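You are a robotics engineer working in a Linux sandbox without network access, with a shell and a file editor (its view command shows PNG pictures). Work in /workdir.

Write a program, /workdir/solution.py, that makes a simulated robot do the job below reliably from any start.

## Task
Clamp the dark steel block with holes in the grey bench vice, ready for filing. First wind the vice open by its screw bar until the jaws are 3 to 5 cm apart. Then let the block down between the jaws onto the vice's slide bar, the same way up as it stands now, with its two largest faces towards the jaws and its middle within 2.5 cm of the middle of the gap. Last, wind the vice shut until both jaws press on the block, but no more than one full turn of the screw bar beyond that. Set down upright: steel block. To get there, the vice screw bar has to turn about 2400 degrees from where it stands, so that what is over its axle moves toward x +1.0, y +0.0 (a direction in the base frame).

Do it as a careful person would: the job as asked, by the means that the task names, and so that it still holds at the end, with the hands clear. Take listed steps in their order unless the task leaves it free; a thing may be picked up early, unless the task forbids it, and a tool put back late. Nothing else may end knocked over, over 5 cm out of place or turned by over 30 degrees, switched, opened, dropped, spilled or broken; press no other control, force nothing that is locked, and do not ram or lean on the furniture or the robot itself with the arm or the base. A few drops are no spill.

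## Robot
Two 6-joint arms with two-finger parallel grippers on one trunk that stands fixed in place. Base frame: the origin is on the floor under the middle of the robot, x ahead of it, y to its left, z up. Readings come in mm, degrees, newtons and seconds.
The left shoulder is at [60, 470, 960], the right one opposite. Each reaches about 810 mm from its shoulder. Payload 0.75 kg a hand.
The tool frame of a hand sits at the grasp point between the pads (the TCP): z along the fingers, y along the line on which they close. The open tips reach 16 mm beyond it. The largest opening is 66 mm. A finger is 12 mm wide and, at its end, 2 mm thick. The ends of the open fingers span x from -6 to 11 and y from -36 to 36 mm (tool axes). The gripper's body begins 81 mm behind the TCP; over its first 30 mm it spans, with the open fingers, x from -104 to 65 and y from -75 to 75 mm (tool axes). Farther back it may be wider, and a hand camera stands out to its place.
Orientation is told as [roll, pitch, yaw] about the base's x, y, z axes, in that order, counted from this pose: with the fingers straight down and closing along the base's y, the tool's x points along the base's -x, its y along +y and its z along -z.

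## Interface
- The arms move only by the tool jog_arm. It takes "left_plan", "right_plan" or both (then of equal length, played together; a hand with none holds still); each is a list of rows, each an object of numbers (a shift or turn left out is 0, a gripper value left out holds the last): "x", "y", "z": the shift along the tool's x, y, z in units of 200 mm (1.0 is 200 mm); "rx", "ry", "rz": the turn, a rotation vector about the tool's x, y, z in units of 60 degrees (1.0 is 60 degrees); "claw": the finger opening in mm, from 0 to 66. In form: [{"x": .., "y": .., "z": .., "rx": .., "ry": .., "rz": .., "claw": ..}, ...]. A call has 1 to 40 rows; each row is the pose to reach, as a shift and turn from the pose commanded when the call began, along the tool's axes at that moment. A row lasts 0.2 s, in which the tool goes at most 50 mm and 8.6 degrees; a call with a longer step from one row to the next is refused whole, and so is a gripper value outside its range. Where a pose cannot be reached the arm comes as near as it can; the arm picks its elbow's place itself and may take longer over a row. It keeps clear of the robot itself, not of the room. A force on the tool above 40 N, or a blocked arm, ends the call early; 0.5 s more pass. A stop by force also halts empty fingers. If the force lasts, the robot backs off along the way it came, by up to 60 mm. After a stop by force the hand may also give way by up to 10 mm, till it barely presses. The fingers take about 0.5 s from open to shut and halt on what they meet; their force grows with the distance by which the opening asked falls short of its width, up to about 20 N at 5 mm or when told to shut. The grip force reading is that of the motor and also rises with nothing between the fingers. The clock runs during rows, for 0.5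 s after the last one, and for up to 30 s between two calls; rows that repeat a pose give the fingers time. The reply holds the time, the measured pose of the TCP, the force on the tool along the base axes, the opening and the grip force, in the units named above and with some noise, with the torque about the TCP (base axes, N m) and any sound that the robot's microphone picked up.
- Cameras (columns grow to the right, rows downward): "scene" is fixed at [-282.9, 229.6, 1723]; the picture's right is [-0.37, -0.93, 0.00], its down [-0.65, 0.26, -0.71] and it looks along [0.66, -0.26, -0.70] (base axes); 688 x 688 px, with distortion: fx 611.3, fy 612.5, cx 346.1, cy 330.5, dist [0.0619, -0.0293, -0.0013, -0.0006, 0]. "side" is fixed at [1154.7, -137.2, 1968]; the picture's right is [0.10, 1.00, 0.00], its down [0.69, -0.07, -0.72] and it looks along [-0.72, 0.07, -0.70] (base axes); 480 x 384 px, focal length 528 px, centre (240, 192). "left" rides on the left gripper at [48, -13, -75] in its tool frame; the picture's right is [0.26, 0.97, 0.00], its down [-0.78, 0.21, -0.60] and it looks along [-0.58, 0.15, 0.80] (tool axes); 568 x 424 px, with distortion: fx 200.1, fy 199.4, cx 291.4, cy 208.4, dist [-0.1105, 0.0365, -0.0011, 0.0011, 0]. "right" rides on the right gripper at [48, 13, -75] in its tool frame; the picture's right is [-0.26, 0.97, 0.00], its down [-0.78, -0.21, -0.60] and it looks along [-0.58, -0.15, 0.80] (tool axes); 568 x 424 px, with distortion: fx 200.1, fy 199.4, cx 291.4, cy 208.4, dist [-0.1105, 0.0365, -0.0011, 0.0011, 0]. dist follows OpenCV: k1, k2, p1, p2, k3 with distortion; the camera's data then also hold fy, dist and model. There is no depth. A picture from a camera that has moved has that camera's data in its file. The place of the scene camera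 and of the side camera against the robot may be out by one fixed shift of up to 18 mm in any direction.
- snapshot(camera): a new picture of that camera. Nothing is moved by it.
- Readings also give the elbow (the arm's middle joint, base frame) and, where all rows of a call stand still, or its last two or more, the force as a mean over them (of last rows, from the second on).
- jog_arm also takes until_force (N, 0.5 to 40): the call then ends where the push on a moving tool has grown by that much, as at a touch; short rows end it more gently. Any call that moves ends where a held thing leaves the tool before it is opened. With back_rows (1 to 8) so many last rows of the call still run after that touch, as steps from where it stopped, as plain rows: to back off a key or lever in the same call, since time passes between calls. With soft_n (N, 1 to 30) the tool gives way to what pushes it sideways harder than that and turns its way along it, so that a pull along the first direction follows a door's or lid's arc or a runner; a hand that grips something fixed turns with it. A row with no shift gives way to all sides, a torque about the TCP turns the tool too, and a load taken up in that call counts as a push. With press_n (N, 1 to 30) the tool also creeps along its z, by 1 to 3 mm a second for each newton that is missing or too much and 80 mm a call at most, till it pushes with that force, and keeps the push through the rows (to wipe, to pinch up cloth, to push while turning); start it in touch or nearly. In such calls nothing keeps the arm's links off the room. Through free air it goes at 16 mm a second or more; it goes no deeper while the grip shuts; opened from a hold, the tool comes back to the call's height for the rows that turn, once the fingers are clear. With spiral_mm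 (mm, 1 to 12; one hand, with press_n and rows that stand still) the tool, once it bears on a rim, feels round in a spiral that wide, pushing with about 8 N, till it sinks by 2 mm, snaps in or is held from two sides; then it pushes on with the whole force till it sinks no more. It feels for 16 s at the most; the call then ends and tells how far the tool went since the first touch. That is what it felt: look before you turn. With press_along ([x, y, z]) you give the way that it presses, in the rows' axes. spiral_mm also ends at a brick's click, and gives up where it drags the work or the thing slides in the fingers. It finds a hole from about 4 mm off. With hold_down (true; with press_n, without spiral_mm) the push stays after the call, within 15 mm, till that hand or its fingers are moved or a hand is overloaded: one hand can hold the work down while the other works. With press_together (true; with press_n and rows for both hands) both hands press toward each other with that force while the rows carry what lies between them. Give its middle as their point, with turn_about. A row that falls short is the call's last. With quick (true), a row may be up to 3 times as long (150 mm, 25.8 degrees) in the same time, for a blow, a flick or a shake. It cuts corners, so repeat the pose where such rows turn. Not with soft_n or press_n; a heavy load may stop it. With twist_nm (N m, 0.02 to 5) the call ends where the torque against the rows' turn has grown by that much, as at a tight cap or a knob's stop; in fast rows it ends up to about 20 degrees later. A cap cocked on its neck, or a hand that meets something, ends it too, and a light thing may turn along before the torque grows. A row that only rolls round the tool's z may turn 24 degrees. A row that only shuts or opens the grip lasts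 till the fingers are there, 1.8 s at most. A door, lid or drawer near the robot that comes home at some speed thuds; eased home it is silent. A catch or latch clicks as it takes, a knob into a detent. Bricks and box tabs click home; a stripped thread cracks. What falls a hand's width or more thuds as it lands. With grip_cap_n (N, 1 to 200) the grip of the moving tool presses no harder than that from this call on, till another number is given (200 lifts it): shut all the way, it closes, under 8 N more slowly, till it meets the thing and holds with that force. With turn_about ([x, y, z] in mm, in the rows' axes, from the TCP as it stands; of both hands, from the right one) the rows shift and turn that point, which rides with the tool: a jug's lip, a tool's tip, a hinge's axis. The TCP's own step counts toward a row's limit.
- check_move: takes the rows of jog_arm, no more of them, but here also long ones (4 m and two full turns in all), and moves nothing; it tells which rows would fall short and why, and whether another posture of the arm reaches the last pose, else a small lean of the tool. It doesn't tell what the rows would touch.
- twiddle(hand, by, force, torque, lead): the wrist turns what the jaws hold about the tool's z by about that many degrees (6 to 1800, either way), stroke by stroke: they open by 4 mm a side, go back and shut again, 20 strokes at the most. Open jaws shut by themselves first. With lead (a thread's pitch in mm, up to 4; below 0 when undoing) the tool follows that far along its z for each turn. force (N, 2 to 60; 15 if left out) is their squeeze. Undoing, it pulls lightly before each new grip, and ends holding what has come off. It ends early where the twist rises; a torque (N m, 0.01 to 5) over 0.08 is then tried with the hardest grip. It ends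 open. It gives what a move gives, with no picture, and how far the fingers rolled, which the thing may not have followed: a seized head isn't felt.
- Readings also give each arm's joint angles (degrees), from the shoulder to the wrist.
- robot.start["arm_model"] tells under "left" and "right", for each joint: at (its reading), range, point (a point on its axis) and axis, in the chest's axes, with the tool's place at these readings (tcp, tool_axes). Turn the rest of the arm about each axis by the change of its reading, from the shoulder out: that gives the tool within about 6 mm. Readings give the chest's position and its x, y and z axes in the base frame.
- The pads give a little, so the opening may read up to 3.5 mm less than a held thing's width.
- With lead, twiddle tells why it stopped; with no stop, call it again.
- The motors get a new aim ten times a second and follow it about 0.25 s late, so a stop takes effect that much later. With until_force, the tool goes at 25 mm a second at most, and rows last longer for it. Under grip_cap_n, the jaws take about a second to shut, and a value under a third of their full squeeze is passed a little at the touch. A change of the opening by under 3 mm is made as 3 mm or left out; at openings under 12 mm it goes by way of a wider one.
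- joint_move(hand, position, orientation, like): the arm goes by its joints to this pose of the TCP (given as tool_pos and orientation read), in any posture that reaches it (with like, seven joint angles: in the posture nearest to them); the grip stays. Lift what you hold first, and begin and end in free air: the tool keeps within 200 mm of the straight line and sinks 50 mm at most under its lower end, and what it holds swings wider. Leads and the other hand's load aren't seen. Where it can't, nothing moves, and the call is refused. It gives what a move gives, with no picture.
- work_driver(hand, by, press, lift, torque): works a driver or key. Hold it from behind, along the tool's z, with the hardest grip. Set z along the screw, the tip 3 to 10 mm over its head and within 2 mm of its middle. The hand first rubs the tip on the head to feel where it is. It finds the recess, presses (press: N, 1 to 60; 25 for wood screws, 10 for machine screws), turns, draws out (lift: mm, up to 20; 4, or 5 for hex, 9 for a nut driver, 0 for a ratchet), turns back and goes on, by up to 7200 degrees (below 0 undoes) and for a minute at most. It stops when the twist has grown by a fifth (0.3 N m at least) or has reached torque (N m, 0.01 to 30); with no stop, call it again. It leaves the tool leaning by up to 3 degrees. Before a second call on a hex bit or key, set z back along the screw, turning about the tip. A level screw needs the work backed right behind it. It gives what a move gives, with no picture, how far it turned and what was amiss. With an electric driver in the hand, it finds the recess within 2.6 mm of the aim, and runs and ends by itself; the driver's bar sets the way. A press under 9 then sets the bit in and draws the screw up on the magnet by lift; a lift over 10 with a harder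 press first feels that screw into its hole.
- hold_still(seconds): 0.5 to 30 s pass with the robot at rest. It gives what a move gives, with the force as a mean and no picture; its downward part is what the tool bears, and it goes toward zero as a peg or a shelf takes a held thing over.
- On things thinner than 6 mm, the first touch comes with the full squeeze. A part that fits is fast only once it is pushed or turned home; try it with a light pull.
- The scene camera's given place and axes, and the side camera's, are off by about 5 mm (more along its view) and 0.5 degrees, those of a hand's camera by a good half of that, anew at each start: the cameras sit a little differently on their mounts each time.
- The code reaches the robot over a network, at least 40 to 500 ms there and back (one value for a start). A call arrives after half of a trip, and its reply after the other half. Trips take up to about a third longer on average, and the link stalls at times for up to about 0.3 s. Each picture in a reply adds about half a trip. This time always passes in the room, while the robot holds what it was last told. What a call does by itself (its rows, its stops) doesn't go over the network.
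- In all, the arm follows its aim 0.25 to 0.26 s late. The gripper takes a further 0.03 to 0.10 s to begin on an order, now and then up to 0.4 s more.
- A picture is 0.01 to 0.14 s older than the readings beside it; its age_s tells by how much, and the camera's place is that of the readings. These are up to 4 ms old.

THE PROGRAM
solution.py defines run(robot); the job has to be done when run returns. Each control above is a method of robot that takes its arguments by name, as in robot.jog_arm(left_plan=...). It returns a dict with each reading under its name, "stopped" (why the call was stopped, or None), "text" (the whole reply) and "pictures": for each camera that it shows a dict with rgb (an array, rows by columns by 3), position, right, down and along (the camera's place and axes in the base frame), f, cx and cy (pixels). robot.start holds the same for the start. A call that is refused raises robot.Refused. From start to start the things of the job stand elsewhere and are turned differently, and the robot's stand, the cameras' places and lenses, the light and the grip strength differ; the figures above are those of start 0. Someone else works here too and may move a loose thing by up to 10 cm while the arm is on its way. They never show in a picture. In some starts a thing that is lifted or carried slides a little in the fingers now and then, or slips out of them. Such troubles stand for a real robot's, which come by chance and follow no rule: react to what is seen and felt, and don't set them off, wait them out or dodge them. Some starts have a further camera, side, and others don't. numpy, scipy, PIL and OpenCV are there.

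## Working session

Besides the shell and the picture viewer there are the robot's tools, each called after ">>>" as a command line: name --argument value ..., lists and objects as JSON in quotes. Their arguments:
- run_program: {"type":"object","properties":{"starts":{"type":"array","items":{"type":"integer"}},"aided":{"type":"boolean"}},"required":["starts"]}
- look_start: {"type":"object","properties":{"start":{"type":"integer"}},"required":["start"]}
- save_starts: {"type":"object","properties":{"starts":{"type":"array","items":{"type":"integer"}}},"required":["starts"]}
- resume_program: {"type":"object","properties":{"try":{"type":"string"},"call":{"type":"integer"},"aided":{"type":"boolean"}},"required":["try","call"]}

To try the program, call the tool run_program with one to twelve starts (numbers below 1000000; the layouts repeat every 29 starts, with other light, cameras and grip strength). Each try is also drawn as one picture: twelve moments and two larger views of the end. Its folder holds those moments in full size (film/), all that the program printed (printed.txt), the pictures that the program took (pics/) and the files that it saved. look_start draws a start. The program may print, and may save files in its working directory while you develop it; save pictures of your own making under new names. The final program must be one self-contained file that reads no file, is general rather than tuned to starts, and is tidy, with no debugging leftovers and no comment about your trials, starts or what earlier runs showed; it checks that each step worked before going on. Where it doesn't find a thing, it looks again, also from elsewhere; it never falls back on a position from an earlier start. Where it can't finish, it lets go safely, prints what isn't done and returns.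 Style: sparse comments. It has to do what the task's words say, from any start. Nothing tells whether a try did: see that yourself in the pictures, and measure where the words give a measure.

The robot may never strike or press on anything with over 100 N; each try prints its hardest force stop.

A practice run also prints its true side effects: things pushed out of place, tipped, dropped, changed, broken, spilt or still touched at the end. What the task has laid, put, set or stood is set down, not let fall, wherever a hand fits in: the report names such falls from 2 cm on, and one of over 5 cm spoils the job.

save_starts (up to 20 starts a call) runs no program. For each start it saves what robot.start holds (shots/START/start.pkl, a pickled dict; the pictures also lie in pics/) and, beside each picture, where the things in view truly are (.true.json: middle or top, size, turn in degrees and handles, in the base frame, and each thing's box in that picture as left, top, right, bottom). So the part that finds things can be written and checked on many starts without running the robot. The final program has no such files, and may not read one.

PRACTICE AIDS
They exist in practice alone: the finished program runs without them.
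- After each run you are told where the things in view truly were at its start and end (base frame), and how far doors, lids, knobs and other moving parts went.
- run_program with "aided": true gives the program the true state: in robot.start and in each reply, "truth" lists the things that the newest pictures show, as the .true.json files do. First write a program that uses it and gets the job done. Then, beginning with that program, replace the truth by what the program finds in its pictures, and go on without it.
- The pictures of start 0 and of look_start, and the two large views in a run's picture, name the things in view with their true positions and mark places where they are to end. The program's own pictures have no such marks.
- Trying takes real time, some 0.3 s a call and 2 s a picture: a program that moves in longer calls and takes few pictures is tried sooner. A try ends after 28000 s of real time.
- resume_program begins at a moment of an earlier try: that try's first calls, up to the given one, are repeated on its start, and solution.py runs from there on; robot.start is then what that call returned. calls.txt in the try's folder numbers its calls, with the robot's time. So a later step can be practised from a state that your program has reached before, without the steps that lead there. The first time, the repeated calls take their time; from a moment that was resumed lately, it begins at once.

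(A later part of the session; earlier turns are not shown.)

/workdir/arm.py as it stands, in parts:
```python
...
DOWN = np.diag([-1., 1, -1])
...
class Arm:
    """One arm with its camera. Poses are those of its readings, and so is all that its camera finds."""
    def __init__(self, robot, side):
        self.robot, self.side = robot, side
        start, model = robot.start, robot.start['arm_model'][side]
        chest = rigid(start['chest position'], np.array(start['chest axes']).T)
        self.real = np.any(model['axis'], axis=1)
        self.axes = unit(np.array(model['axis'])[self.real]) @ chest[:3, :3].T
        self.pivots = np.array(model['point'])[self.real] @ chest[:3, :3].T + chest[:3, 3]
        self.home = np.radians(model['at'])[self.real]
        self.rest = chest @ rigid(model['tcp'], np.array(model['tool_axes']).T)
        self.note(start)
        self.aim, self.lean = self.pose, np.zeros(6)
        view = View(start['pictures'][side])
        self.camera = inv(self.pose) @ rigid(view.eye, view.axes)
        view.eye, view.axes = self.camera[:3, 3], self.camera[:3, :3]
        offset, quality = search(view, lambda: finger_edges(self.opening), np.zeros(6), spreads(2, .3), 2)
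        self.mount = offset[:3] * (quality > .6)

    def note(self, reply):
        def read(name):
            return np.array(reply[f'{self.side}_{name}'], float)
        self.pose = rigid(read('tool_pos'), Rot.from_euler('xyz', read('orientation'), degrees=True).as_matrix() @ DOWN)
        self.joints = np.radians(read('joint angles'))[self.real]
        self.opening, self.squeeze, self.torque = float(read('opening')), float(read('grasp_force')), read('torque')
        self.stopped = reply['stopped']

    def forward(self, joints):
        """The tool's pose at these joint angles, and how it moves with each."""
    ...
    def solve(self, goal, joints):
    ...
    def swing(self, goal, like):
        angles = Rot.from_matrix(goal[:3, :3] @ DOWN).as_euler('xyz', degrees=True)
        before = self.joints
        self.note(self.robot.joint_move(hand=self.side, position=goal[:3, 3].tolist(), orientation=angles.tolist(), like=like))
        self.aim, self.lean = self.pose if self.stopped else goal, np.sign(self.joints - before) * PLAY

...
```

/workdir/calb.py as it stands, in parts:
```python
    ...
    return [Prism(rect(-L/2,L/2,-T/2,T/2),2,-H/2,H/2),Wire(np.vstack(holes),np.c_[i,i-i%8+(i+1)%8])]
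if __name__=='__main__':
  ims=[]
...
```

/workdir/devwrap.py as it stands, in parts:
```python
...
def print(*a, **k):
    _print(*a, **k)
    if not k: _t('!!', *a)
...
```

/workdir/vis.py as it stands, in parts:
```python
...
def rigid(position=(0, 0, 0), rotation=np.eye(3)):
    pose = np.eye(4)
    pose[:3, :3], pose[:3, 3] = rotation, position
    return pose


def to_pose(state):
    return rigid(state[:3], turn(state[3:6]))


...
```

View /workdir/v/grip.png

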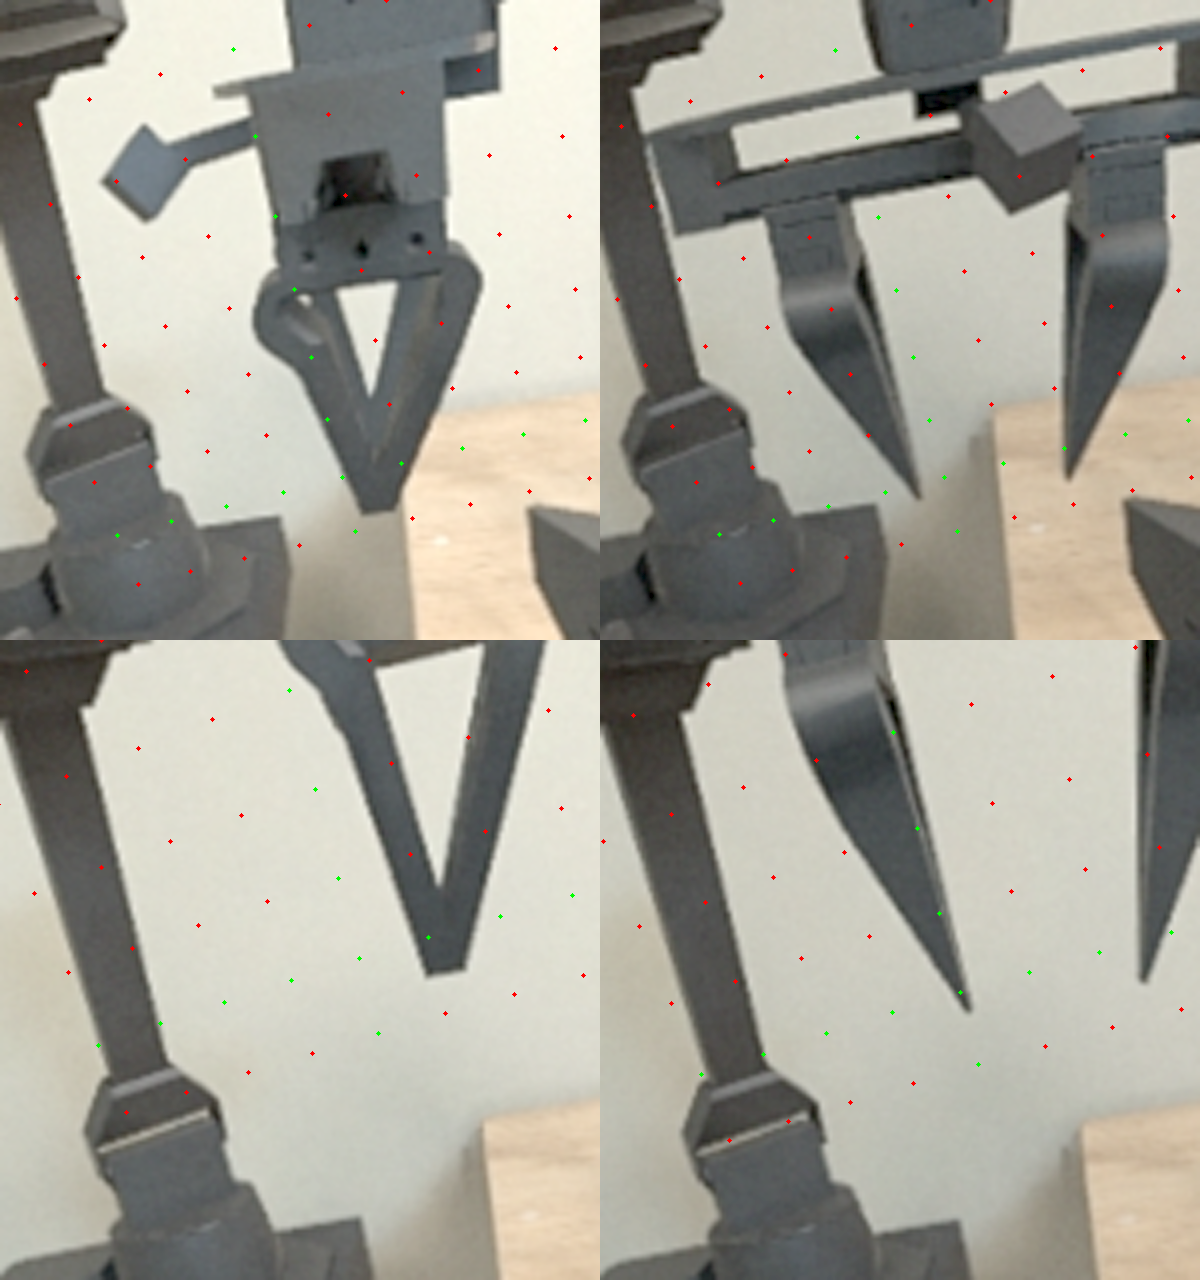

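```bash
cd /workdir; cat > t7.py <<'E'
import sys, re, glob, numpy as np
for d in sys.argv[1:]:
    L = open(d + '/trace.txt').read().split('> stroke')[1:]
    first, nset, F = [], [], []
    for blk in L:
        lines = blk.split('> get_ready')[0].splitlines()
        m = [list(map(float, l.split('|')[0].split()[1:])) for l in lines if 'miss(' in l]
        if len(m) < 2: continue
        first.append(m[0]); nset.append(len(m) - 2)
        j = [l for l in lines if 'jog' in l][-2]
        F.append(np.linalg.norm(list(map(float, j.split('| F')[1].split('|')[0].split()))))
    first = np.array(first)
    print(d, 'n', len(first), 'lat', np.round(np.hypot(first[:, 0], first[:, 1])).astype(int).tolist(), 'settles', sum(nset), 'Froll max', round(max(F)))
E
python t7.py runs/013_start*; sed -n '195,232p' runs/013_start7/trace.txt | cut -c1-150; grep -A12 -E '^(103|104|105|107|108) ' runs/013_start7/texts.txt | grep -E 'right_joint|^[0-9]' | cut -c1-100; grep -A20 -E '^(101|102|103|104|105|107|108) ' runs/013_start7/texts.txt | grep -E 'right_joint'
```

```text
runs/013_start16 n 27 lat [1, 8, 7, 7, 8, 10, 8, 11, 9, 9, 9, 7, 10, 7, 8, 8, 7, 1, 9, 8, 8, 9, 6, 10, 8, 8, 10] settles 25 Froll max 30
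runs/013_start19 n 27 lat [1, 7, 7, 7, 8, 7, 9, 4, 7, 9, 4, 6, 8, 8, 6, 8, 5, 2, 10, 11, 8, 6, 5, 8, 5, 10, 10] settles 22 Froll max 19
runs/013_start2 n 27 lat [1, 5, 7, 6, 4, 4, 5, 5, 6, 5, 6, 4, 3, 5, 5, 4, 6, 1, 3, 4, 4, 4, 3, 4, 4, 6, 4] settles 8 Froll max 24
runs/013_start20 n 27 lat [0, 6, 7, 5, 5, 7, 6, 4, 5, 6, 5, 5, 6, 5, 4, 4, 6, 1, 6, 5, 5, 5, 5, 6, 5, 5, 7] settles 14 Froll max 20
runs/013_start5 n 28 lat [2, 5, 5, 5, 4, 5, 8, 6, 7, 5, 6, 5, 4, 5, 5, 4, 9, 7, 2, 6, 9, 4, 8, 5, 5, 5, 7, 7] settles 17 Froll max 26
runs/013_start7 n 28 lat [1, 6, 8, 9, 8, 10, 12, 12, 13, 17, 13, 16, 6, 8, 6, 7, 6, 7, 1, 5, 8, 5, 7, 6, 6, 6, 5, 8] settles 26 Froll max 21
     miss(tool) 12.7 12.9 0.8 | -1.1 1.4 1.2
> get_ready 1.0
94 jog_a r 4 t181 412.3 -47.8 913.0 | -73.1 86.4 -164.5 | F 7 5 -9 | T 0.10 0.04 0.03 | o 65.9 0.0  
95 jog_a r 5 t183 412.2 -47.9 913.5 | 89.0 -7.0 -1.3 | F 8 6 -10 | T 0.25 0.05 0.06 | o 65.9 0.1  
96 jog_a r 2 t184 401.1 -49.2 921.5 | 89.7 -8.4 0.0 | F 11 8 -10 | T -0.28 0.07 -0.31 | o 65.9 0.0  
     miss(tool) 1.4 -2.4 -1.3 | 0.1 -0.2 -0.7
> sight_bar 3 1
97 snap right [('vice screw', 1612.7), ('steel setu', ([463.0, 254.0, 905.0], 0.0, 0)), ('vice jaw', 26.9)]
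  fit018 vice q=0.59 at 400.1 99.0 923.4 | -0.2 -1.0 0.0 | 26.9 1612.7  d 0.3 0.0 0.1 | -0.0 -0.1 -0.1 | -0.0 -0.4
     bar 1612.7 travel 26.88
> stroke 1171.3
98 jog_a r 4 t188 394.8 -7.7 934.7 | 90.1 -8.0 0.3 | F -10 -10 5 | T 0.25 -0.10 0.33 | o 65.9 0.0  
     miss(tool) 5.8 11.5 -1.0 | -0.4 0.3 0.3
99 jog_a r 3 t189 404.6 -5.1 926.5 | 89.7 -8.7 0.0 | F -10 -8 6 | T 0.21 -0.01 0.32 | o 65.9 0.1  
     miss(tool) -2.8 2.0 1.7 | 0.1 -0.0 -0.4
100 jog_a r 3 t191 405.1 -5.0 926.4 | 89.7 -8.7 -0.1 | F -10 -7 6 | T -0.19 0.09 -0.35 | o 29.1 26.9  
101 jog_a r 12 t194 394.7 -5.5 924.1 | -89.8 12.7 -177.6 | F -8 -16 3 | T -0.11 -0.55 0.32 | o 29.3 27.2  
102 jog_a r 4 t196 415.0 -54.8 911.8 | -89.1 10.1 177.6 | F 11 9 -11 | T -0.31 0.08 -0.28 | o 65.9 0.1  
     miss(tool) 13.8 15.2 -4.0 | -1.1 2.4 2.6
> get_ready 1.0
103 jog_a r 4 t197 414.0 -54.7 912.8 | 23.3 89.1 -69.1 | F 11 7 -10 | T -0.06 0.01 0.03 | o 65.9 0.0  
104 jog_a r 5 t199 414.2 -55.2 914.2 | 89.4 -11.5 -2.5 | F 9 6 -10 | T 0.18 0.01 -0.02 | o 65.9 0.0  
105 jog_a r 2 t200 399.9 -51.0 922.4 | 89.7 -12.7 -0.1 | F 11 8 -10 | T -0.26 0.07 -0.29 | o 65.9 0.0  
     miss(tool) 2.6 -1.5 -0.3 | 0.1 -0.1 -0.4
> sight_bar 3 1
106 snap right [('vice screw', 1788.8), ('steel setu', ([463.0, 254.0, 905.0], 0.0, 0)), ('vice jaw', 29.8)]
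  fit019 vice q=0.60 at 400.1 99.2 923.1 | -0.2 -1.0 0.1 | 29.8 1788.9  d -0.0 0.1 -0.3 | -0.0 -0.0 0.1 | -0.0 0.2
     bar 1788.9 travel 29.82
> stroke 995.1
107 jog_a r 4 t204 395.2 -11.6 937.8 | 90.2 -12.1 0.4 | F -11 -10 5 | T 0.23 -0.11 0.30 | o 65.9 0.1  
     miss(tool) 4.0 15.0 -2.0 | -0.5 0.2 -0.0
108 jog_a r 3 t205 404.8 -6.6 925.6 | 89.7 -12.1 -0.1 | F -12 -10 5 | T 0.22 0.00 0.30 | o 65.9 0.0  
     miss(tool) -2.8 1.1 3.0 | 0.1 -0.3 -0.0
109 jog_a r 3 t207 405.6 -6.1 926.7 | 89.8 -12.6 0.0 | F -14 -11 8 | T -0.44 0.12 -0.42 | o 29.1 27.4  
110 jog_a r 12 t210 395.3 -8.4 921.6 | -89.6 43.6 -177.3 | F -2 -6 1 | T -0.40 0.29 -0.47 | o 29.3 27.0 stopped in row 12 (right hand): the force on t
111 jog_a r 4 t211 398.2 -52.5 916.3 | -89.0 44.3 -179.3 | F 11 9 -11 | T -0.32 0.02 -0.29 | o 65.9 0.2  
     miss(tool) -4.7 3.8 0.6 | -0.4 -0.2 -0.7
> get_ready 1.0
103 jog_arm {'right_plan': [[0.0, 0.0, 0.0, -0.0, -0.0, -0.337], [0.0, 0.0, 0.0, 0.0, 0.0, -0.675], 
104 jog_arm {'right_plan': [[0.0, 0.0, 0.0, -0.0, -0.0, -0.337], [0.0, 0.0, 0.0, -0.0, -0.0, -0.675]
105 jog_arm {'right_plan': [[0.073, 0.064, 0.016, -0.017, 0.046, -0.009], [0.073, 0.064, 0.016, -0.0
107 jog_arm {'right_plan': [[-0.012, -0.026, 0.086, 0.006, -0.002, 0.026], [-0.001, -0.018, 0.149, 0
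108 jog_arm {'right_plan': [[-0.03, -0.036, 0.003, 0.005, -0.008, -0.008], [-0.045, -0.071, 0.014, 0
right_joint angles: [37.7, 39.8, 0.0, 99.5, 118.2, 67.7, 112.3]
right_joint angles: [32.0, 38.3, 0.0, 106.0, 118.7, 69.9, 110.7]
right_joint angles: [31.9, 38.2, 0.0, 106.1, 118.6, 70.1, 30.5]
right_joint angles: [31.9, 38.0, 0.0, 106.2, 118.8, 70.1, -70.7]
right_joint angles: [32.9, 36.5, 0.0, 107.2, 117.5, 70.9, -71.1]
right_joint angles: [37.5, 37.0, 0.0, 102.0, 119.8, 67.0, -67.5]
right_joint angles: [37.5, 39.6, 0.0, 99.5, 119.9, 66.1, -67.6]
```

```bash
cd /workdir; cat > t8.py <<'E'
import sys, re, pickle, ast
from job import *
np.set_printoptions(precision=2, suppress=True, linewidth=200)
class R: pass
def calls(d):
    for blk in re.split(r'^(?=\d+ \w+ \{)', open(d + '/texts.txt').read(), flags=re.M)[1:]:
        head, text = blk.split('\n', 1)
        n, name, args = head.split(' ', 2)
        r = {k: ast.literal_eval(v) for k, v in re.findall(r'^ ?([\w ]+): (\[[-\d., ]*\]|[-\d.]+)$', text, flags=re.M)}
        r['stopped'] = 'commanded pose is now' in text
        yield int(n), name, ast.literal_eval(args.strip()), r
if __name__ == '__main__':
    d, side = sys.argv[1], sys.argv[2]
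    s = int(d.split('start')[1])
    r = R(); r.start = pickle.load(open(f'shots/{s % 29}/start.pkl', 'rb'))
    arm = Arm(r, side); aim = arm.pose
    for n, name, a, rep in calls(d):
        if name == 'joint_move' and a['hand'] == side:
            aim = rigid(a['position'], Rot.from_euler('xyz', a['orientation'], degrees=True).as_matrix() @ DOWN)
        elif side + '_plan' in a:
            aim = aim @ to_pose(np.array(a[side + '_plan'][-1][:6]) * np.repeat([200, np.radians(60)], 3))
        else: continue
        q0 = arm.joints
        arm.note(rep)
        if rep['stopped']: aim = arm.pose
        qa = arm.solve(aim, arm.joints); q = arm.solve(arm.pose, arm.joints)
        J = arm.forward(q)[1]
        tau = J.T @ np.r_[np.array(rep[side + '_force']) / 1000, rep[side + '_torque']] * 1
        if int(sys.argv[3]) <= n <= int(sys.argv[4]):
            print(n, 'dq', np.degrees(arm.joints - q0)[:5], 'aim-q', np.degrees(qa - q), 'tau', tau, 'o', arm.opening)
E
python t8.py runs/013_start7 right 4 30;  python t8.py runs/013_start7 right 92 116
```

```text
4 dq [ 12.9  42.3  22.9  98.9 -27.3] aim-q [ 0.18 -0.26  0.17  0.53 -0.3   0.13] tau [-1.12 -1.43 -1.5   0.78  0.46 -0.01] o 65.9
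6 dq [ 20.   12.6  -5.9  19.  -10.4] aim-q [ 0.16 -0.28 -0.58  0.39  0.22 -0.17] tau [ 1.98 -2.8   1.42 -1.26  2.54 -0.02] o 65.9
8 dq [ 0.   0.2 -0.2  0.1  0. ] aim-q [ 0.12 -0.46 -0.33  0.25  0.27 -0.64] tau [-0.02 -1.44 -0.31 -0.03  0.81 -0.02] o 65.9
9 dq [ 3.4  3.  -5.   1.8 -2.4] aim-q [ 0.14 -0.21 -0.64  0.26  0.12  0.03] tau [ 1.93 -2.66  1.51 -1.32  2.5  -0.1 ] o 65.9
11 dq [ 3.9  2.8 -6.6  2.3 -4.6] aim-q [ 0.24 -0.31 -0.54  0.67 -0.18 -0.25] tau [ 2.56 -3.01  1.3  -1.26  2.7  -0.08] o 65.9
12 dq [ 0.1 -0.1 -0.2  0.3 -0.2] aim-q [ 0.17 -0.28 -0.41  0.42 -0.03 -0.26] tau [ 0.89 -3.16  1.44 -0.71  2.05  0.13] o 29.1
13 dq [-0.1  0.   0.5 -0.9  1.3] aim-q [ 0.05 -0.6  -0.23  1.22 -1.11  1.28] tau [-1.99 -1.85  0.48 -0.34  0.64 -0.25] o 29.3
14 dq [-4.1 -3.1  8.2 -0.2  1.9] aim-q [-0.26 -2.39  0.06 -0.09  0.66 -0.28] tau [-1.97  5.4  -0.08  0.86 -3.39  0.1 ] o 65.9
15 dq [-0.1 -0.1  0.1 -0.1  0.2] aim-q [-0.1  -2.33  0.01  0.09  0.43 -0.11] tau [-0.51  4.1   0.67  0.15 -2.23  0.06] o 65.9
16 dq [-0.1  0.   0.  -0.1  0.2] aim-q [-0.08 -2.27 -0.03  0.09  0.23 -0.92] tau [-1.07  4.51  0.84  0.18 -2.08  0.05] o 65.9
18 dq [ 4.1  2.8 -8.6  0.8 -3.2] aim-q [ 0.34 -0.39 -0.68  0.81 -0.26 -0.15] tau [ 1.76 -3.45  1.09 -1.06  2.72 -0.07] o 65.9
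19 dq [ 0.2  0.7 -0.1  0.7 -0.2] aim-q [ 0.24 -0.37 -0.64  0.49 -0.12 -0.14] tau [ 1.69 -3.    1.06 -0.98  2.47 -0.02] o 65.9
20 dq [ 0.   0.  -0.2  0.   0.2] aim-q [ 0.23 -0.29 -0.55  0.38 -0.28 -0.13] tau [ 1.47 -3.75  1.27 -0.85  2.31  0.02] o 29.3
21 dq [ 0.1 -0.1  0.5 -1.   1.1] aim-q [-0.12 -0.48 -0.41  1.47 -1.12  1.32] tau [-1.31 -1.94  1.61 -0.78  1.53 -0.25] o 29.3
22 dq [-4.5 -3.   8.3 -0.3  2.1] aim-q [-0.42 -2.26 -0.08 -0.04  0.86 -0.13] tau [-1.92  5.37 -0.08  0.83 -3.4   0.06] o 65.9
23 dq [-0.3 -0.1  0.  -0.2  0.5] aim-q [-0.1  -2.24 -0.14  0.17  0.34 -0.64] tau [-1.05  3.98  0.91  0.2  -2.2   0.05] o 65.9
24 dq [ 0.   0.   0.  -0.3  0. ] aim-q [-0.06 -2.22 -0.13  0.41  0.25 -0.75] tau [-0.7   3.48  0.42  0.23 -1.89  0.05] o 65.9
26 dq [ 4.5  2.  -7.6  2.  -3.6] aim-q [ 0.12 -0.27 -0.7   0.47 -0.23 -0.02] tau [ 1.82 -2.67  1.39 -1.18  2.45 -0.08] o 65.9
27 dq [-0.1  0.7 -0.1 -0.5 -0.4] aim-q [-0.19 -0.3  -0.63  0.23  0.06 -0.  ] tau [ 2.6  -2.62  1.58 -1.15  2.59  0.02] o 65.9
28 dq [ 0.  -0.2 -0.1  0.1  0.2] aim-q [-0.23 -0.07 -0.58  0.11 -0.12 -0.07] tau [ 0.63 -3.34  0.92 -0.53  2.35  0.04] o 29.3
29 dq [-0.1  0.1  0.3 -1.6  1.3] aim-q [-0.4  -0.37 -0.35  1.66 -1.15  1.02] tau [ 0.25 -3.59  1.35 -1.07  2.21 -0.27] o 29.3
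30 dq [-0.1 -0.1  0.  -0.2  0.2] aim-q [-4.49 -5.16  8.33  1.44  2.51 -3.1 ] tau [ 1.   -0.61  0.48 -0.34  0.63 -0.  ] o 65.9
92 dq [ 0.  -0.3  0.8 -1.4  1. ] aim-q [-19.31 -23.48  34.3    1.91   5.8   -6.07] tau [-1.58 -0.01  1.27 -0.22 -0.05 -0.11] o 29.3
93 dq [-5.  -0.7  4.1 -1.4  1.9] aim-q [-21.85 -23.92  33.46  -2.51   6.94  -6.69] tau [-1.99  4.73 -0.49  0.99 -3.28  0.08] o 65.9
94 dq [-0.1 -0.1  0.1 -0.1  0.2] aim-q [-21.76 -23.82  33.36  -2.42   6.82  -7.29] tau [-1.32  4.4   0.54  0.26 -2.19  0.04] o 65.9
95 dq [ 0.  -0.1  0.   0.   0. ] aim-q [-21.78 -23.75  33.28  -2.5    6.8   -7.44] tau [-0.93  4.7   0.43  0.3  -2.22  0.06] o 65.9
96 dq [ 0.4 -1.5  1.7 -0.6  1.2] aim-q [-21.43 -24.31  32.94  -2.98   6.49  -6.02] tau [-2.32  4.89 -0.17  0.91 -3.28  0.07] o 65.9
98 dq [ 5.   0.6 -5.   3.  -4.4] aim-q [-18.42 -22.54  33.96   1.4    6.14  -7.31] tau [ 1.66 -2.51  1.47 -1.21  2.34 -0.1 ] o 65.9
99 dq [-0.4  2.  -2.3 -0.4 -0.4] aim-q [-18.78 -22.09  34.63   1.46   6.65  -8.6 ] tau [ 2.3  -2.78  0.93 -1.05  2.38 -0.01] o 65.9
100 dq [ 0.   0.1 -0.1  0.1 -0.1] aim-q [-18.78 -22.12  34.68   1.37   6.71  -8.58] tau [ 1.9  -2.63  1.13 -0.71  1.74  0.09] o 29.1
101 dq [ 0.1  0.1  0.4 -1.8  1.7] aim-q [-19.36 -22.51  34.68   2.83   5.28  -5.9 ] tau [-1.27 -1.5   2.28 -1.48  1.55 -0.55] o 29.3
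102 dq [-5.7 -1.5  6.5  0.5  2.2] aim-q [-22.04 -24.27  33.24  -2.96   6.82  -6.  ] tau [-1.62  5.48 -0.    0.74 -3.43  0.07] o 65.9
103 dq [-0.1 -0.1  0.1 -0.1  0.2] aim-q [-22.09 -24.11  33.13  -2.88   6.74  -6.83] tau [-2.04  4.86 -0.04  0.62 -2.86  0.01] o 65.9
104 dq [ 0.  -0.2  0.1  0.2  0. ] aim-q [-22.07 -23.95  32.93  -3.2    6.61  -6.77] tau [-1.63  4.36  0.    0.61 -2.37  0.02] o 65.9
105 dq [ 1.  -1.5  1.  -1.3  0.8] aim-q [-21.59 -24.72  32.84  -3.31   6.25  -5.42] tau [-2.26  4.66 -0.36  0.97 -3.19  0.07] o 65.9
107 dq [ 4.6  0.5 -5.2  2.3 -3.9] aim-q [-18.41 -22.39  33.61   1.25   5.99  -7.34] tau [ 2.07 -2.46  1.63 -1.34  2.41 -0.11] o 65.9
108 dq [ 0.   2.6 -2.5  0.1 -0.9] aim-q [-18.9  -21.89  34.39   1.32   6.85  -8.87] tau [ 2.6  -2.49  1.72 -1.39  2.57 -0.  ] o 65.9
109 dq [-0.1  0.  -0.3 -0.1  0.2] aim-q [-18.85 -21.94  34.71   1.52   6.81  -8.67] tau [ 2.42 -3.39  1.88 -1.17  2.28  0.12] o 29.1
110 dq [-0.1  0.4  0.6 -1.9  1.8] aim-q [0. 0. 0. 0. 0. 0.] tau [-1.19  0.24  1.46 -0.07 -0.15  0.31] o 29.3
111 dq [-4.5 -2.9  7.7 -0.5  3. ] aim-q [-0.33 -1.3   0.3  -0.39  0.44  1.07] tau [-2.1   4.98 -0.32  0.9  -3.38  0.02] o 65.9
113 dq [ 4.4  0.8 -5.   3.4 -3.6] aim-q [ 0.14  0.86 -0.53  0.19 -0.11  1.18] tau [ 1.74 -2.43  1.62 -1.28  2.4  -0.09] o 65.9
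114 dq [ 0.2  1.  -0.4  0.4  0. ] aim-q [ 0.05  0.6  -0.31 -0.24 -0.07  0.94] tau [ 1.46 -2.58  1.17 -0.9   2.14  0.03] o 65.9
115 dq [ 0.1  0.  -0.1 -0.1  0. ] aim-q [ 0.03  0.6  -0.25 -0.23 -0.13  0.89] tau [ 0.52 -2.22  1.36 -0.58  1.64  0.1 ] o 29.1
116 dq [-0.1  0.   0.  -0.1  0.4] aim-q [ 0.07  0.56  0.02  0.03 -0.45  2.35] tau [-2.49 -1.94 -0.39  0.2  -0.02 -0.21] o 29.3
```

```bash
cd /workdir; grep -A22 '^30 ' runs/013_start7/texts.txt | cut -c1-600; grep -c 'out of reach' runs/013_start*/texts.txt; cat > t9.py <<'E'
from t8 import *
for d in sys.argv[1:]:
  for side in ('right', 'left'):
    s = int(d.split('start')[1])
    r = R(); r.start = pickle.load(open(f'shots/{s % 29}/start.pkl', 'rb'))
    arm = Arm(r, side); rows = []
    last = None; aim = arm.pose
    for n, name, a, rep in calls(d):
        if name == 'joint_move' and a['hand'] == side:
            aim = rigid(a['position'], Rot.from_euler('xyz', a['orientation'], degrees=True).as_matrix() @ DOWN)
        elif side + '_plan' in a:
            aim = aim @ to_pose(np.array(a[side + '_plan'][-1][:6]) * np.repeat([200, np.radians(60)], 3))
        else: continue
        q0 = arm.joints
        arm.note(rep)
        if rep['stopped']: aim = arm.pose; last = None
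        qa = arm.solve(aim, arm.joints); q = arm.solve(arm.pose, arm.joints)
        off = np.degrees(qa - q); dq = np.degrees(arm.joints - q0)
        if abs(off).max() > 6: break
        if arm.opening < 35 and side == 'right': continue
        rows.append((np.where(abs(dq) > .6, np.sign(dq), 0), off, arm.opening < 27))
    out = []
    for held in ((False, True) if side == 'left' else (False,)):
        S = np.array([r[0] for r in rows if r[2] == held]); O = np.array([r[1] for r in rows if r[2] == held])
        if not len(S): continue
        hi = np.array([np.median(O[S[:, j] > 0, j]) for j in range(6)]); lo = np.array([np.median(O[S[:, j] < 0, j]) for j in range(6)])
        print(d[-8:], side, held, len(S), 'play', (hi - lo) / 2, 'mid', (hi + lo) / 2)
E
python t9.py runs/013_start* 2>/dev/null
```

```text
30 jog_arm {'right_plan': [[0.0, 0.0, -0.0, -0.0, 0.0, 0.0, 66.0], [0.004, -0.05, -0.114, 0.009, 0.014, -0.018, 66.0], [0.009, -0.042, -0.221, 0.004, 0.03, -0.019, 66.0], [0.009, -0.042, -0.221, 0.004, 0.03, -0.019, 66.0]]} 
 time_s: 67.7
left_tool_pos: [385.4, 90.6, 1092.5]
left_orientation: [0.3, -9.8, 0.0]
left_force: [-5.4, 7.2, -4.5]
left_torque: [-0.06, -0.04, -0.06]
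left_opening: 65.9
left_grasp_force: 0.1
left_joint angles: [52.6, 28.1, 0.0, 43.9, -8.1, 102.1, 50.5]
left_elbow: [178.2, 315.9, 1196.9]
right_tool_pos: [395.2, 12.5, 924.7]
right_orientation: [-90.3, 11.8, -178.5]
right_force: [-3.7, -2.1, 1.3]
right_torque: [0.04, 0.0, -0.08]
right_opening: 65.9
right_grasp_force: 0.1
right_joint angles: [39.7, 41.1, 0.0, 96.9, 120.5, 65.8, 113.3]
right_elbow: [246.1, -314.9, 1146.9]
right hand out of reach, approached as far as the arm can: row 1 (row 1: the arm can't take that pose from this posture; short by 0.0 mm and 3.0 degrees)
right joints allow a turn about the tool's z of: [60.0, -280.0]
chest position: [-0.0, -0.0, 959.8]
chest axes: [[1.0, 0.0, 0.0], [0.0, 1.0, 0.0], [0.0, 0.0, 1.0]]
31 jog_arm {'right_plan': [[0.004, -0.05, -0.114, 0.009, 0.014, -0.018, 66.0], [0.009, -0.042, -0.221, 0.004, 0.03, -0.019, 66.0], [0.009, -0.042, -0.221, 0.004, 0.03, -0.019, 66.0]]} 
runs/013_start16/texts.txt:0
runs/013_start19/texts.txt:0
runs/013_start2/texts.txt:0
runs/013_start20/texts.txt:0
runs/013_start5/texts.txt:0
runs/013_start7/texts.txt:4
_start16 right False 132 play [0.17 1.17 0.44 0.1  0.19 0.35] mid [-0.09 -1.42 -0.41  0.06  0.39 -0.1 ]
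_start16 left False 10 play [0.01 0.98 0.21 0.48 0.05 0.1 ] mid [-0.1  -0.41 -0.06 -0.22 -0.26 -0.05]
_start16 left True 12 play [ 0.13  0.66  0.22 -0.08  0.13 -0.21] mid [ 0.02 -1.11  0.16 -0.48 -0.46  0.35]
_start19 right False 130 play [0.16 1.26 0.45 0.16 0.18 0.26] mid [ 0.05 -1.73 -0.12  0.41  0.02 -0.36]
_start19 left False 25 play [0.15 0.64 0.27 0.33 0.25 0.26] mid [ 0.02  0.11 -0.09 -0.32  0.22  0.18]
_start19 left True 11 play [0.14  nan 0.32  nan 0.17 0.04] mid [-0.31   nan -0.71   nan  0.31  0.17]
3_start2 right False 115 play [0.23 1.06 0.48 0.18 0.27 0.22] mid [-0.01 -1.35 -0.19  0.31  0.26 -0.47]
3_start2 left False 12 play [0.08 0.85 0.57 0.47 0.08 0.21] mid [-0.03 -0.5  -0.06 -0.51 -0.08  0.2 ]
3_start2 left True 9 play [0.11 0.91 0.76 0.04 0.39 0.04] mid [-0.03 -1.45  0.2  -0.39 -0.5   0.24]
_start20 right False 121 play [0.18 1.06 0.47 0.15 0.2  0.33] mid [ 0.   -1.25 -0.32  0.16  0.2  -0.3 ]
_start20 left False 14 play [0.11 1.07 0.45 0.06 0.3  0.16] mid [-0.04 -0.68  0.1  -0.02 -0.18  0.09]
_start20 left True 9 play [  nan  1.35  0.43 -0.03  0.26   nan] mid [  nan -1.64  0.16  0.06 -0.37   nan]
3_start5 right False 125 play [0.18 1.05 0.39 0.19 0.13 0.32] mid [ 0.   -1.41 -0.29  0.06  0.09 -0.25]
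3_start5 left False 10 play [ 0.17  1.1   0.19 -0.    0.15  0.2 ] mid [-0.14 -0.78 -0.03 -0.14 -0.09 -0.31]
3_start5 left True 12 play [ 0.16  0.79 -0.08  0.29 -0.02  0.13] mid [-0.14 -1.21 -0.08 -0.01 -0.14 -0.04]
3_start7 right False 15 play [0.26 1.02 0.35  nan 0.49 0.07] mid [-0.09 -1.31 -0.29   nan  0.28 -0.21]
3_start7 left False 12 play [ 0.17  1.14  0.12  0.16 -0.14  0.17] mid [-0.03 -0.81  0.07 -0.4  -0.23  0.12]
3_start7 left True 9 play [0.14  nan 0.26 0.14 0.03 0.04] mid [-0.1    nan  0.4  -0.07 -0.45  0.05]
```

```bash
cd /workdir; sed -i "s/        r\['stopped'\] = .*/&; r['short'] = 'out of reach' in text/; s/        elif side + '_plan' in a:/        elif rep['short']: pass\n&/" t8.py; python t8.py runs/013_start7 right 28 112 | grep -E 'o 65.9|o 66' | cut -c1-100 | awk 'NR%2==1' | head -50; grep -E 'out of reach' runs/013_start7/texts.txt; grep -B18 'out of reach' runs/013_start7/texts.txt | grep -E 'right_joint|right_tool'; grep -h 'right_joint' runs/013_start5/texts.txt | sed -n '8,30p'
```

```text
30 dq [-0.1 -0.1  0.  -0.2  0.2] aim-q [-0.33 -0.39 -0.32  1.87 -1.4   0.82] tau [ 1.   -0.61  0.48 
32 dq [-0.3 -0.1  0.1 -0.5  0.3] aim-q [ 0.76 -3.88  2.25  3.09 -1.87 -0.35] tau [-1.09  4.28  0.98 
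35 dq [ 5.4  0.  -5.   3.3 -5.6] aim-q [ 0.84 -1.25  0.54  2.81 -2.45  0.67] tau [ 1.99 -2.83  1.59 
39 dq [-5.  -2.7  8.3  1.3  2.3] aim-q [ 0.76 -4.    2.23  3.02 -1.84  0.19] tau [-1.93  4.95 -0.22 
41 dq [0.  0.  0.  0.3 0.1] aim-q [ 0.85 -3.75  2.08  2.93 -2.08 -0.37] tau [-1.37  3.82  0.01  0.36
44 dq [-0.3  1.1 -0.6 -0.3 -0.3] aim-q [ 0.67 -1.64  1.    2.53 -2.29  0.47] tau [ 2.35 -2.87  1.47 
48 dq [-5.4 -0.9  5.2 -1.6  4.2] aim-q [ 1.62 -5.68  4.71  5.62 -4.19  0.7 ] tau [-2.03  4.86 -0.44 
51 dq [ 4.9  0.5 -4.6  3.9 -4.7] aim-q [ 1.89 -2.59  2.53  6.07 -4.47  0.84] tau [ 1.8  -2.93  1.27 
55 dq [-4.7 -2.2  6.6 -2.5  3.7] aim-q [ 1.81 -5.69  4.19  5.71 -4.52  0.92] tau [-2.3   4.7  -0.64 
57 dq [ 0.  -0.1  0.  -0.1  0. ] aim-q [ 1.81 -5.19  3.73  5.7  -4.37  0.17] tau [-0.96  4.04  1.43 
60 dq [-0.4  1.9 -1.6 -0.8  0.1] aim-q [ 1.41 -2.53  2.77  5.47 -3.93  0.78] tau [ 2.61 -2.91  1.39 
64 dq [-0.1 -0.2  0.2  0.   0. ] aim-q [ 1.81 -5.49  4.32  5.6  -4.18  0.38] tau [-1.71  4.37 -0.05 
66 dq [ 0.4 -0.5 -1.2 -1.7  1.2] aim-q [ 1.99 -5.55  3.54  5.68 -4.21  0.91] tau [-0.33  4.7   3.05 
69 dq [-0.2  1.9 -1.7 -0.6 -0.2] aim-q [ 1.37 -2.75  2.66  5.01 -4.69  1.2 ] tau [ 2.5  -2.68  1.56 
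73 dq [-5.3 -0.8  5.9 -1.7  4.3] aim-q [ 2.37 -7.01  6.24  7.65 -6.11  1.71] tau [-1.77  4.36 -0.53 
75 dq [0.  0.  0.1 0.  0.1] aim-q [ 2.54 -6.86  5.96  7.79 -6.39  1.42] tau [-0.14  3.87  1.18 -0.24
78 dq [ 5.2  0.3 -3.8  5.  -4.8] aim-q [ 2.59 -3.74  3.35  7.69 -7.01  1.99] tau [ 1.56 -2.58  1.28 
82 dq [-0.1  0.   0.  -0.2  0.2] aim-q [ 2.05 -4.2   4.31  9.15 -8.18  2.84] tau [ 1.17 -1.1   0.66 
84 dq [-0.1 -0.2  0.3  0.   0.1] aim-q [ 3.58 -8.5   7.9  10.57 -8.58  1.61] tau [-2.14  4.88 -0.22 
86 dq [ 0.9 -2.4  2.8  1.  -0.4] aim-q [ 4.33 -8.57  7.08 11.08 -9.73  2.18] tau [-2.46  5.36 -0.17 
89 dq [-0.5  2.8 -3.  -0.8  0. ] aim-q [ 2.93 -5.19  5.56 10.11 -8.99  2.48] tau [ 3.01 -2.75  1.43 
93 dq [-5.  -0.7  4.1 -1.4  1.9] aim-q [ 3.42 -8.41  7.86 10.47 -8.63  2.05] tau [-1.99  4.73 -0.49 
95 dq [ 0.  -0.1  0.   0.   0. ] aim-q [ 3.49 -8.24  7.68 10.47 -8.76  1.33] tau [-0.93  4.7   0.43 
98 dq [ 5.   0.6 -5.   3.  -4.4] aim-q [ 3.44 -5.1   4.99 10.41 -9.46  2.61] tau [ 1.66 -2.51  1.47 
102 dq [-5.7 -1.5  6.5  0.5  2.2] aim-q [ 3.8  -8.96  8.08 10.79 -8.89  2.19] tau [-1.62  5.48 -0.  
104 dq [ 0.  -0.2  0.1  0.2  0. ] aim-q [ 3.77 -8.63  7.78 10.54 -9.08  1.45] tau [-1.63  4.36  0.  
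107 dq [ 4.6  0.5 -5.2  2.3 -3.9] aim-q [ 3.63 -4.91  4.81 10.45 -9.55  2.45] tau [ 2.07 -2.46  1.63
111 dq [-4.5 -2.9  7.7 -0.5  3. ] aim-q [-0.33 -1.3   0.3  -0.39  0.44  1.07] tau [-2.1   4.98 -0.32
right hand out of reach, approached as far as the arm can: row 1 (row 1: the arm can't take that pose from this posture; short by 0.0 mm and 3.0 degrees)
right hand out of reach, approached as far as the arm can: row 1 (row 1: the arm can't take that pose from this posture; short by 0.0 mm and 3.0 degrees)
right hand out of reach, approached as far as the arm can: row 1 (row 1: the arm can't take that pose from this posture; short by 0.0 mm and 3.0 degrees)
right hand out of reach, approached as far as the arm can: row 1 (row 1: the arm can't take that pose from this posture; short by 0.0 mm and 3.0 degrees)
right_tool_pos: [395.2, 12.5, 924.7]
right_joint angles: [39.7, 41.1, 0.0, 96.9, 120.5, 65.8, 113.3]
right_tool_pos: [395.5, 7.5, 923.9]
right_joint angles: [38.8, 41.2, 0.0, 96.7, 118.3, 66.8, 104.4]
right_tool_pos: [396.6, -0.6, 925.7]
right_joint angles: [38.0, 40.2, 0.0, 98.3, 118.3, 67.3, 125.6]
right_tool_pos: [395.1, -2.8, 925.1]
right_joint angles: [38.2, 39.8, 0.0, 99.8, 120.1, 67.3, 119.9]
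right_joint angles: [38.9, 41.6, 0.0, 96.0, 123.5, 66.7, 118.7]
right_joint angles: [34.6, 38.2, 0.0, 104.6, 124.0, 68.3, 116.4]
right_joint angles: [34.4, 38.1, 0.0, 104.6, 123.8, 68.7, 36.8]
right_joint angles: [34.4, 38.1, 0.0, 104.6, 123.8, 68.7, -64.6]
right_joint angles: [38.8, 40.9, 0.0, 95.8, 124.9, 64.9, -63.2]
right_joint angles: [38.8, 41.2, 0.0, 95.7, 124.8, 64.5, -63.2]
right_joint angles: [38.9, 41.3, 0.0, 96.2, 123.0, 66.3, 114.1]
right_joint angles: [34.1, 37.4, 0.0, 104.5, 124.1, 68.6, 112.3]
right_joint angles: [33.9, 37.3, 0.0, 104.6, 123.9, 69.0, 31.8]
right_joint angles: [33.9, 37.3, 0.0, 104.6, 123.8, 69.1, -69.0]
right_joint angles: [38.6, 40.2, 0.0, 96.7, 125.3, 64.4, -67.5]
right_joint angles: [38.7, 40.7, 0.0, 96.7, 125.8, 64.1, -67.7]
right_joint angles: [39.0, 40.7, 0.0, 97.6, 123.8, 66.1, 109.4]
right_joint angles: [33.8, 37.0, 0.0, 106.0, 125.3, 68.9, 107.1]
right_joint angles: [33.7, 36.7, 0.0, 106.1, 125.1, 68.9, 27.4]
right_joint angles: [33.7, 36.6, 0.0, 106.1, 125.2, 68.6, -73.6]
right_joint angles: [38.5, 39.9, 0.0, 97.7, 125.9, 64.8, -72.5]
right_joint angles: [38.4, 40.3, 0.0, 97.6, 126.0, 64.7, -72.5]
right_joint angles: [38.6, 40.4, 0.0, 98.5, 124.1, 66.5, 104.8]
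right_joint angles: [33.7, 36.4, 0.0, 106.6, 125.1, 68.7, 103.0]
right_joint angles: [33.5, 36.3, 0.0, 106.7, 124.9, 68.8, 23.0]
right_joint angles: [33.5, 36.3, 0.0, 106.7, 125.0, 68.7, -78.0]
right_joint angles: [38.0, 39.6, 0.0, 98.2, 125.1, 65.3, -75.9]
```

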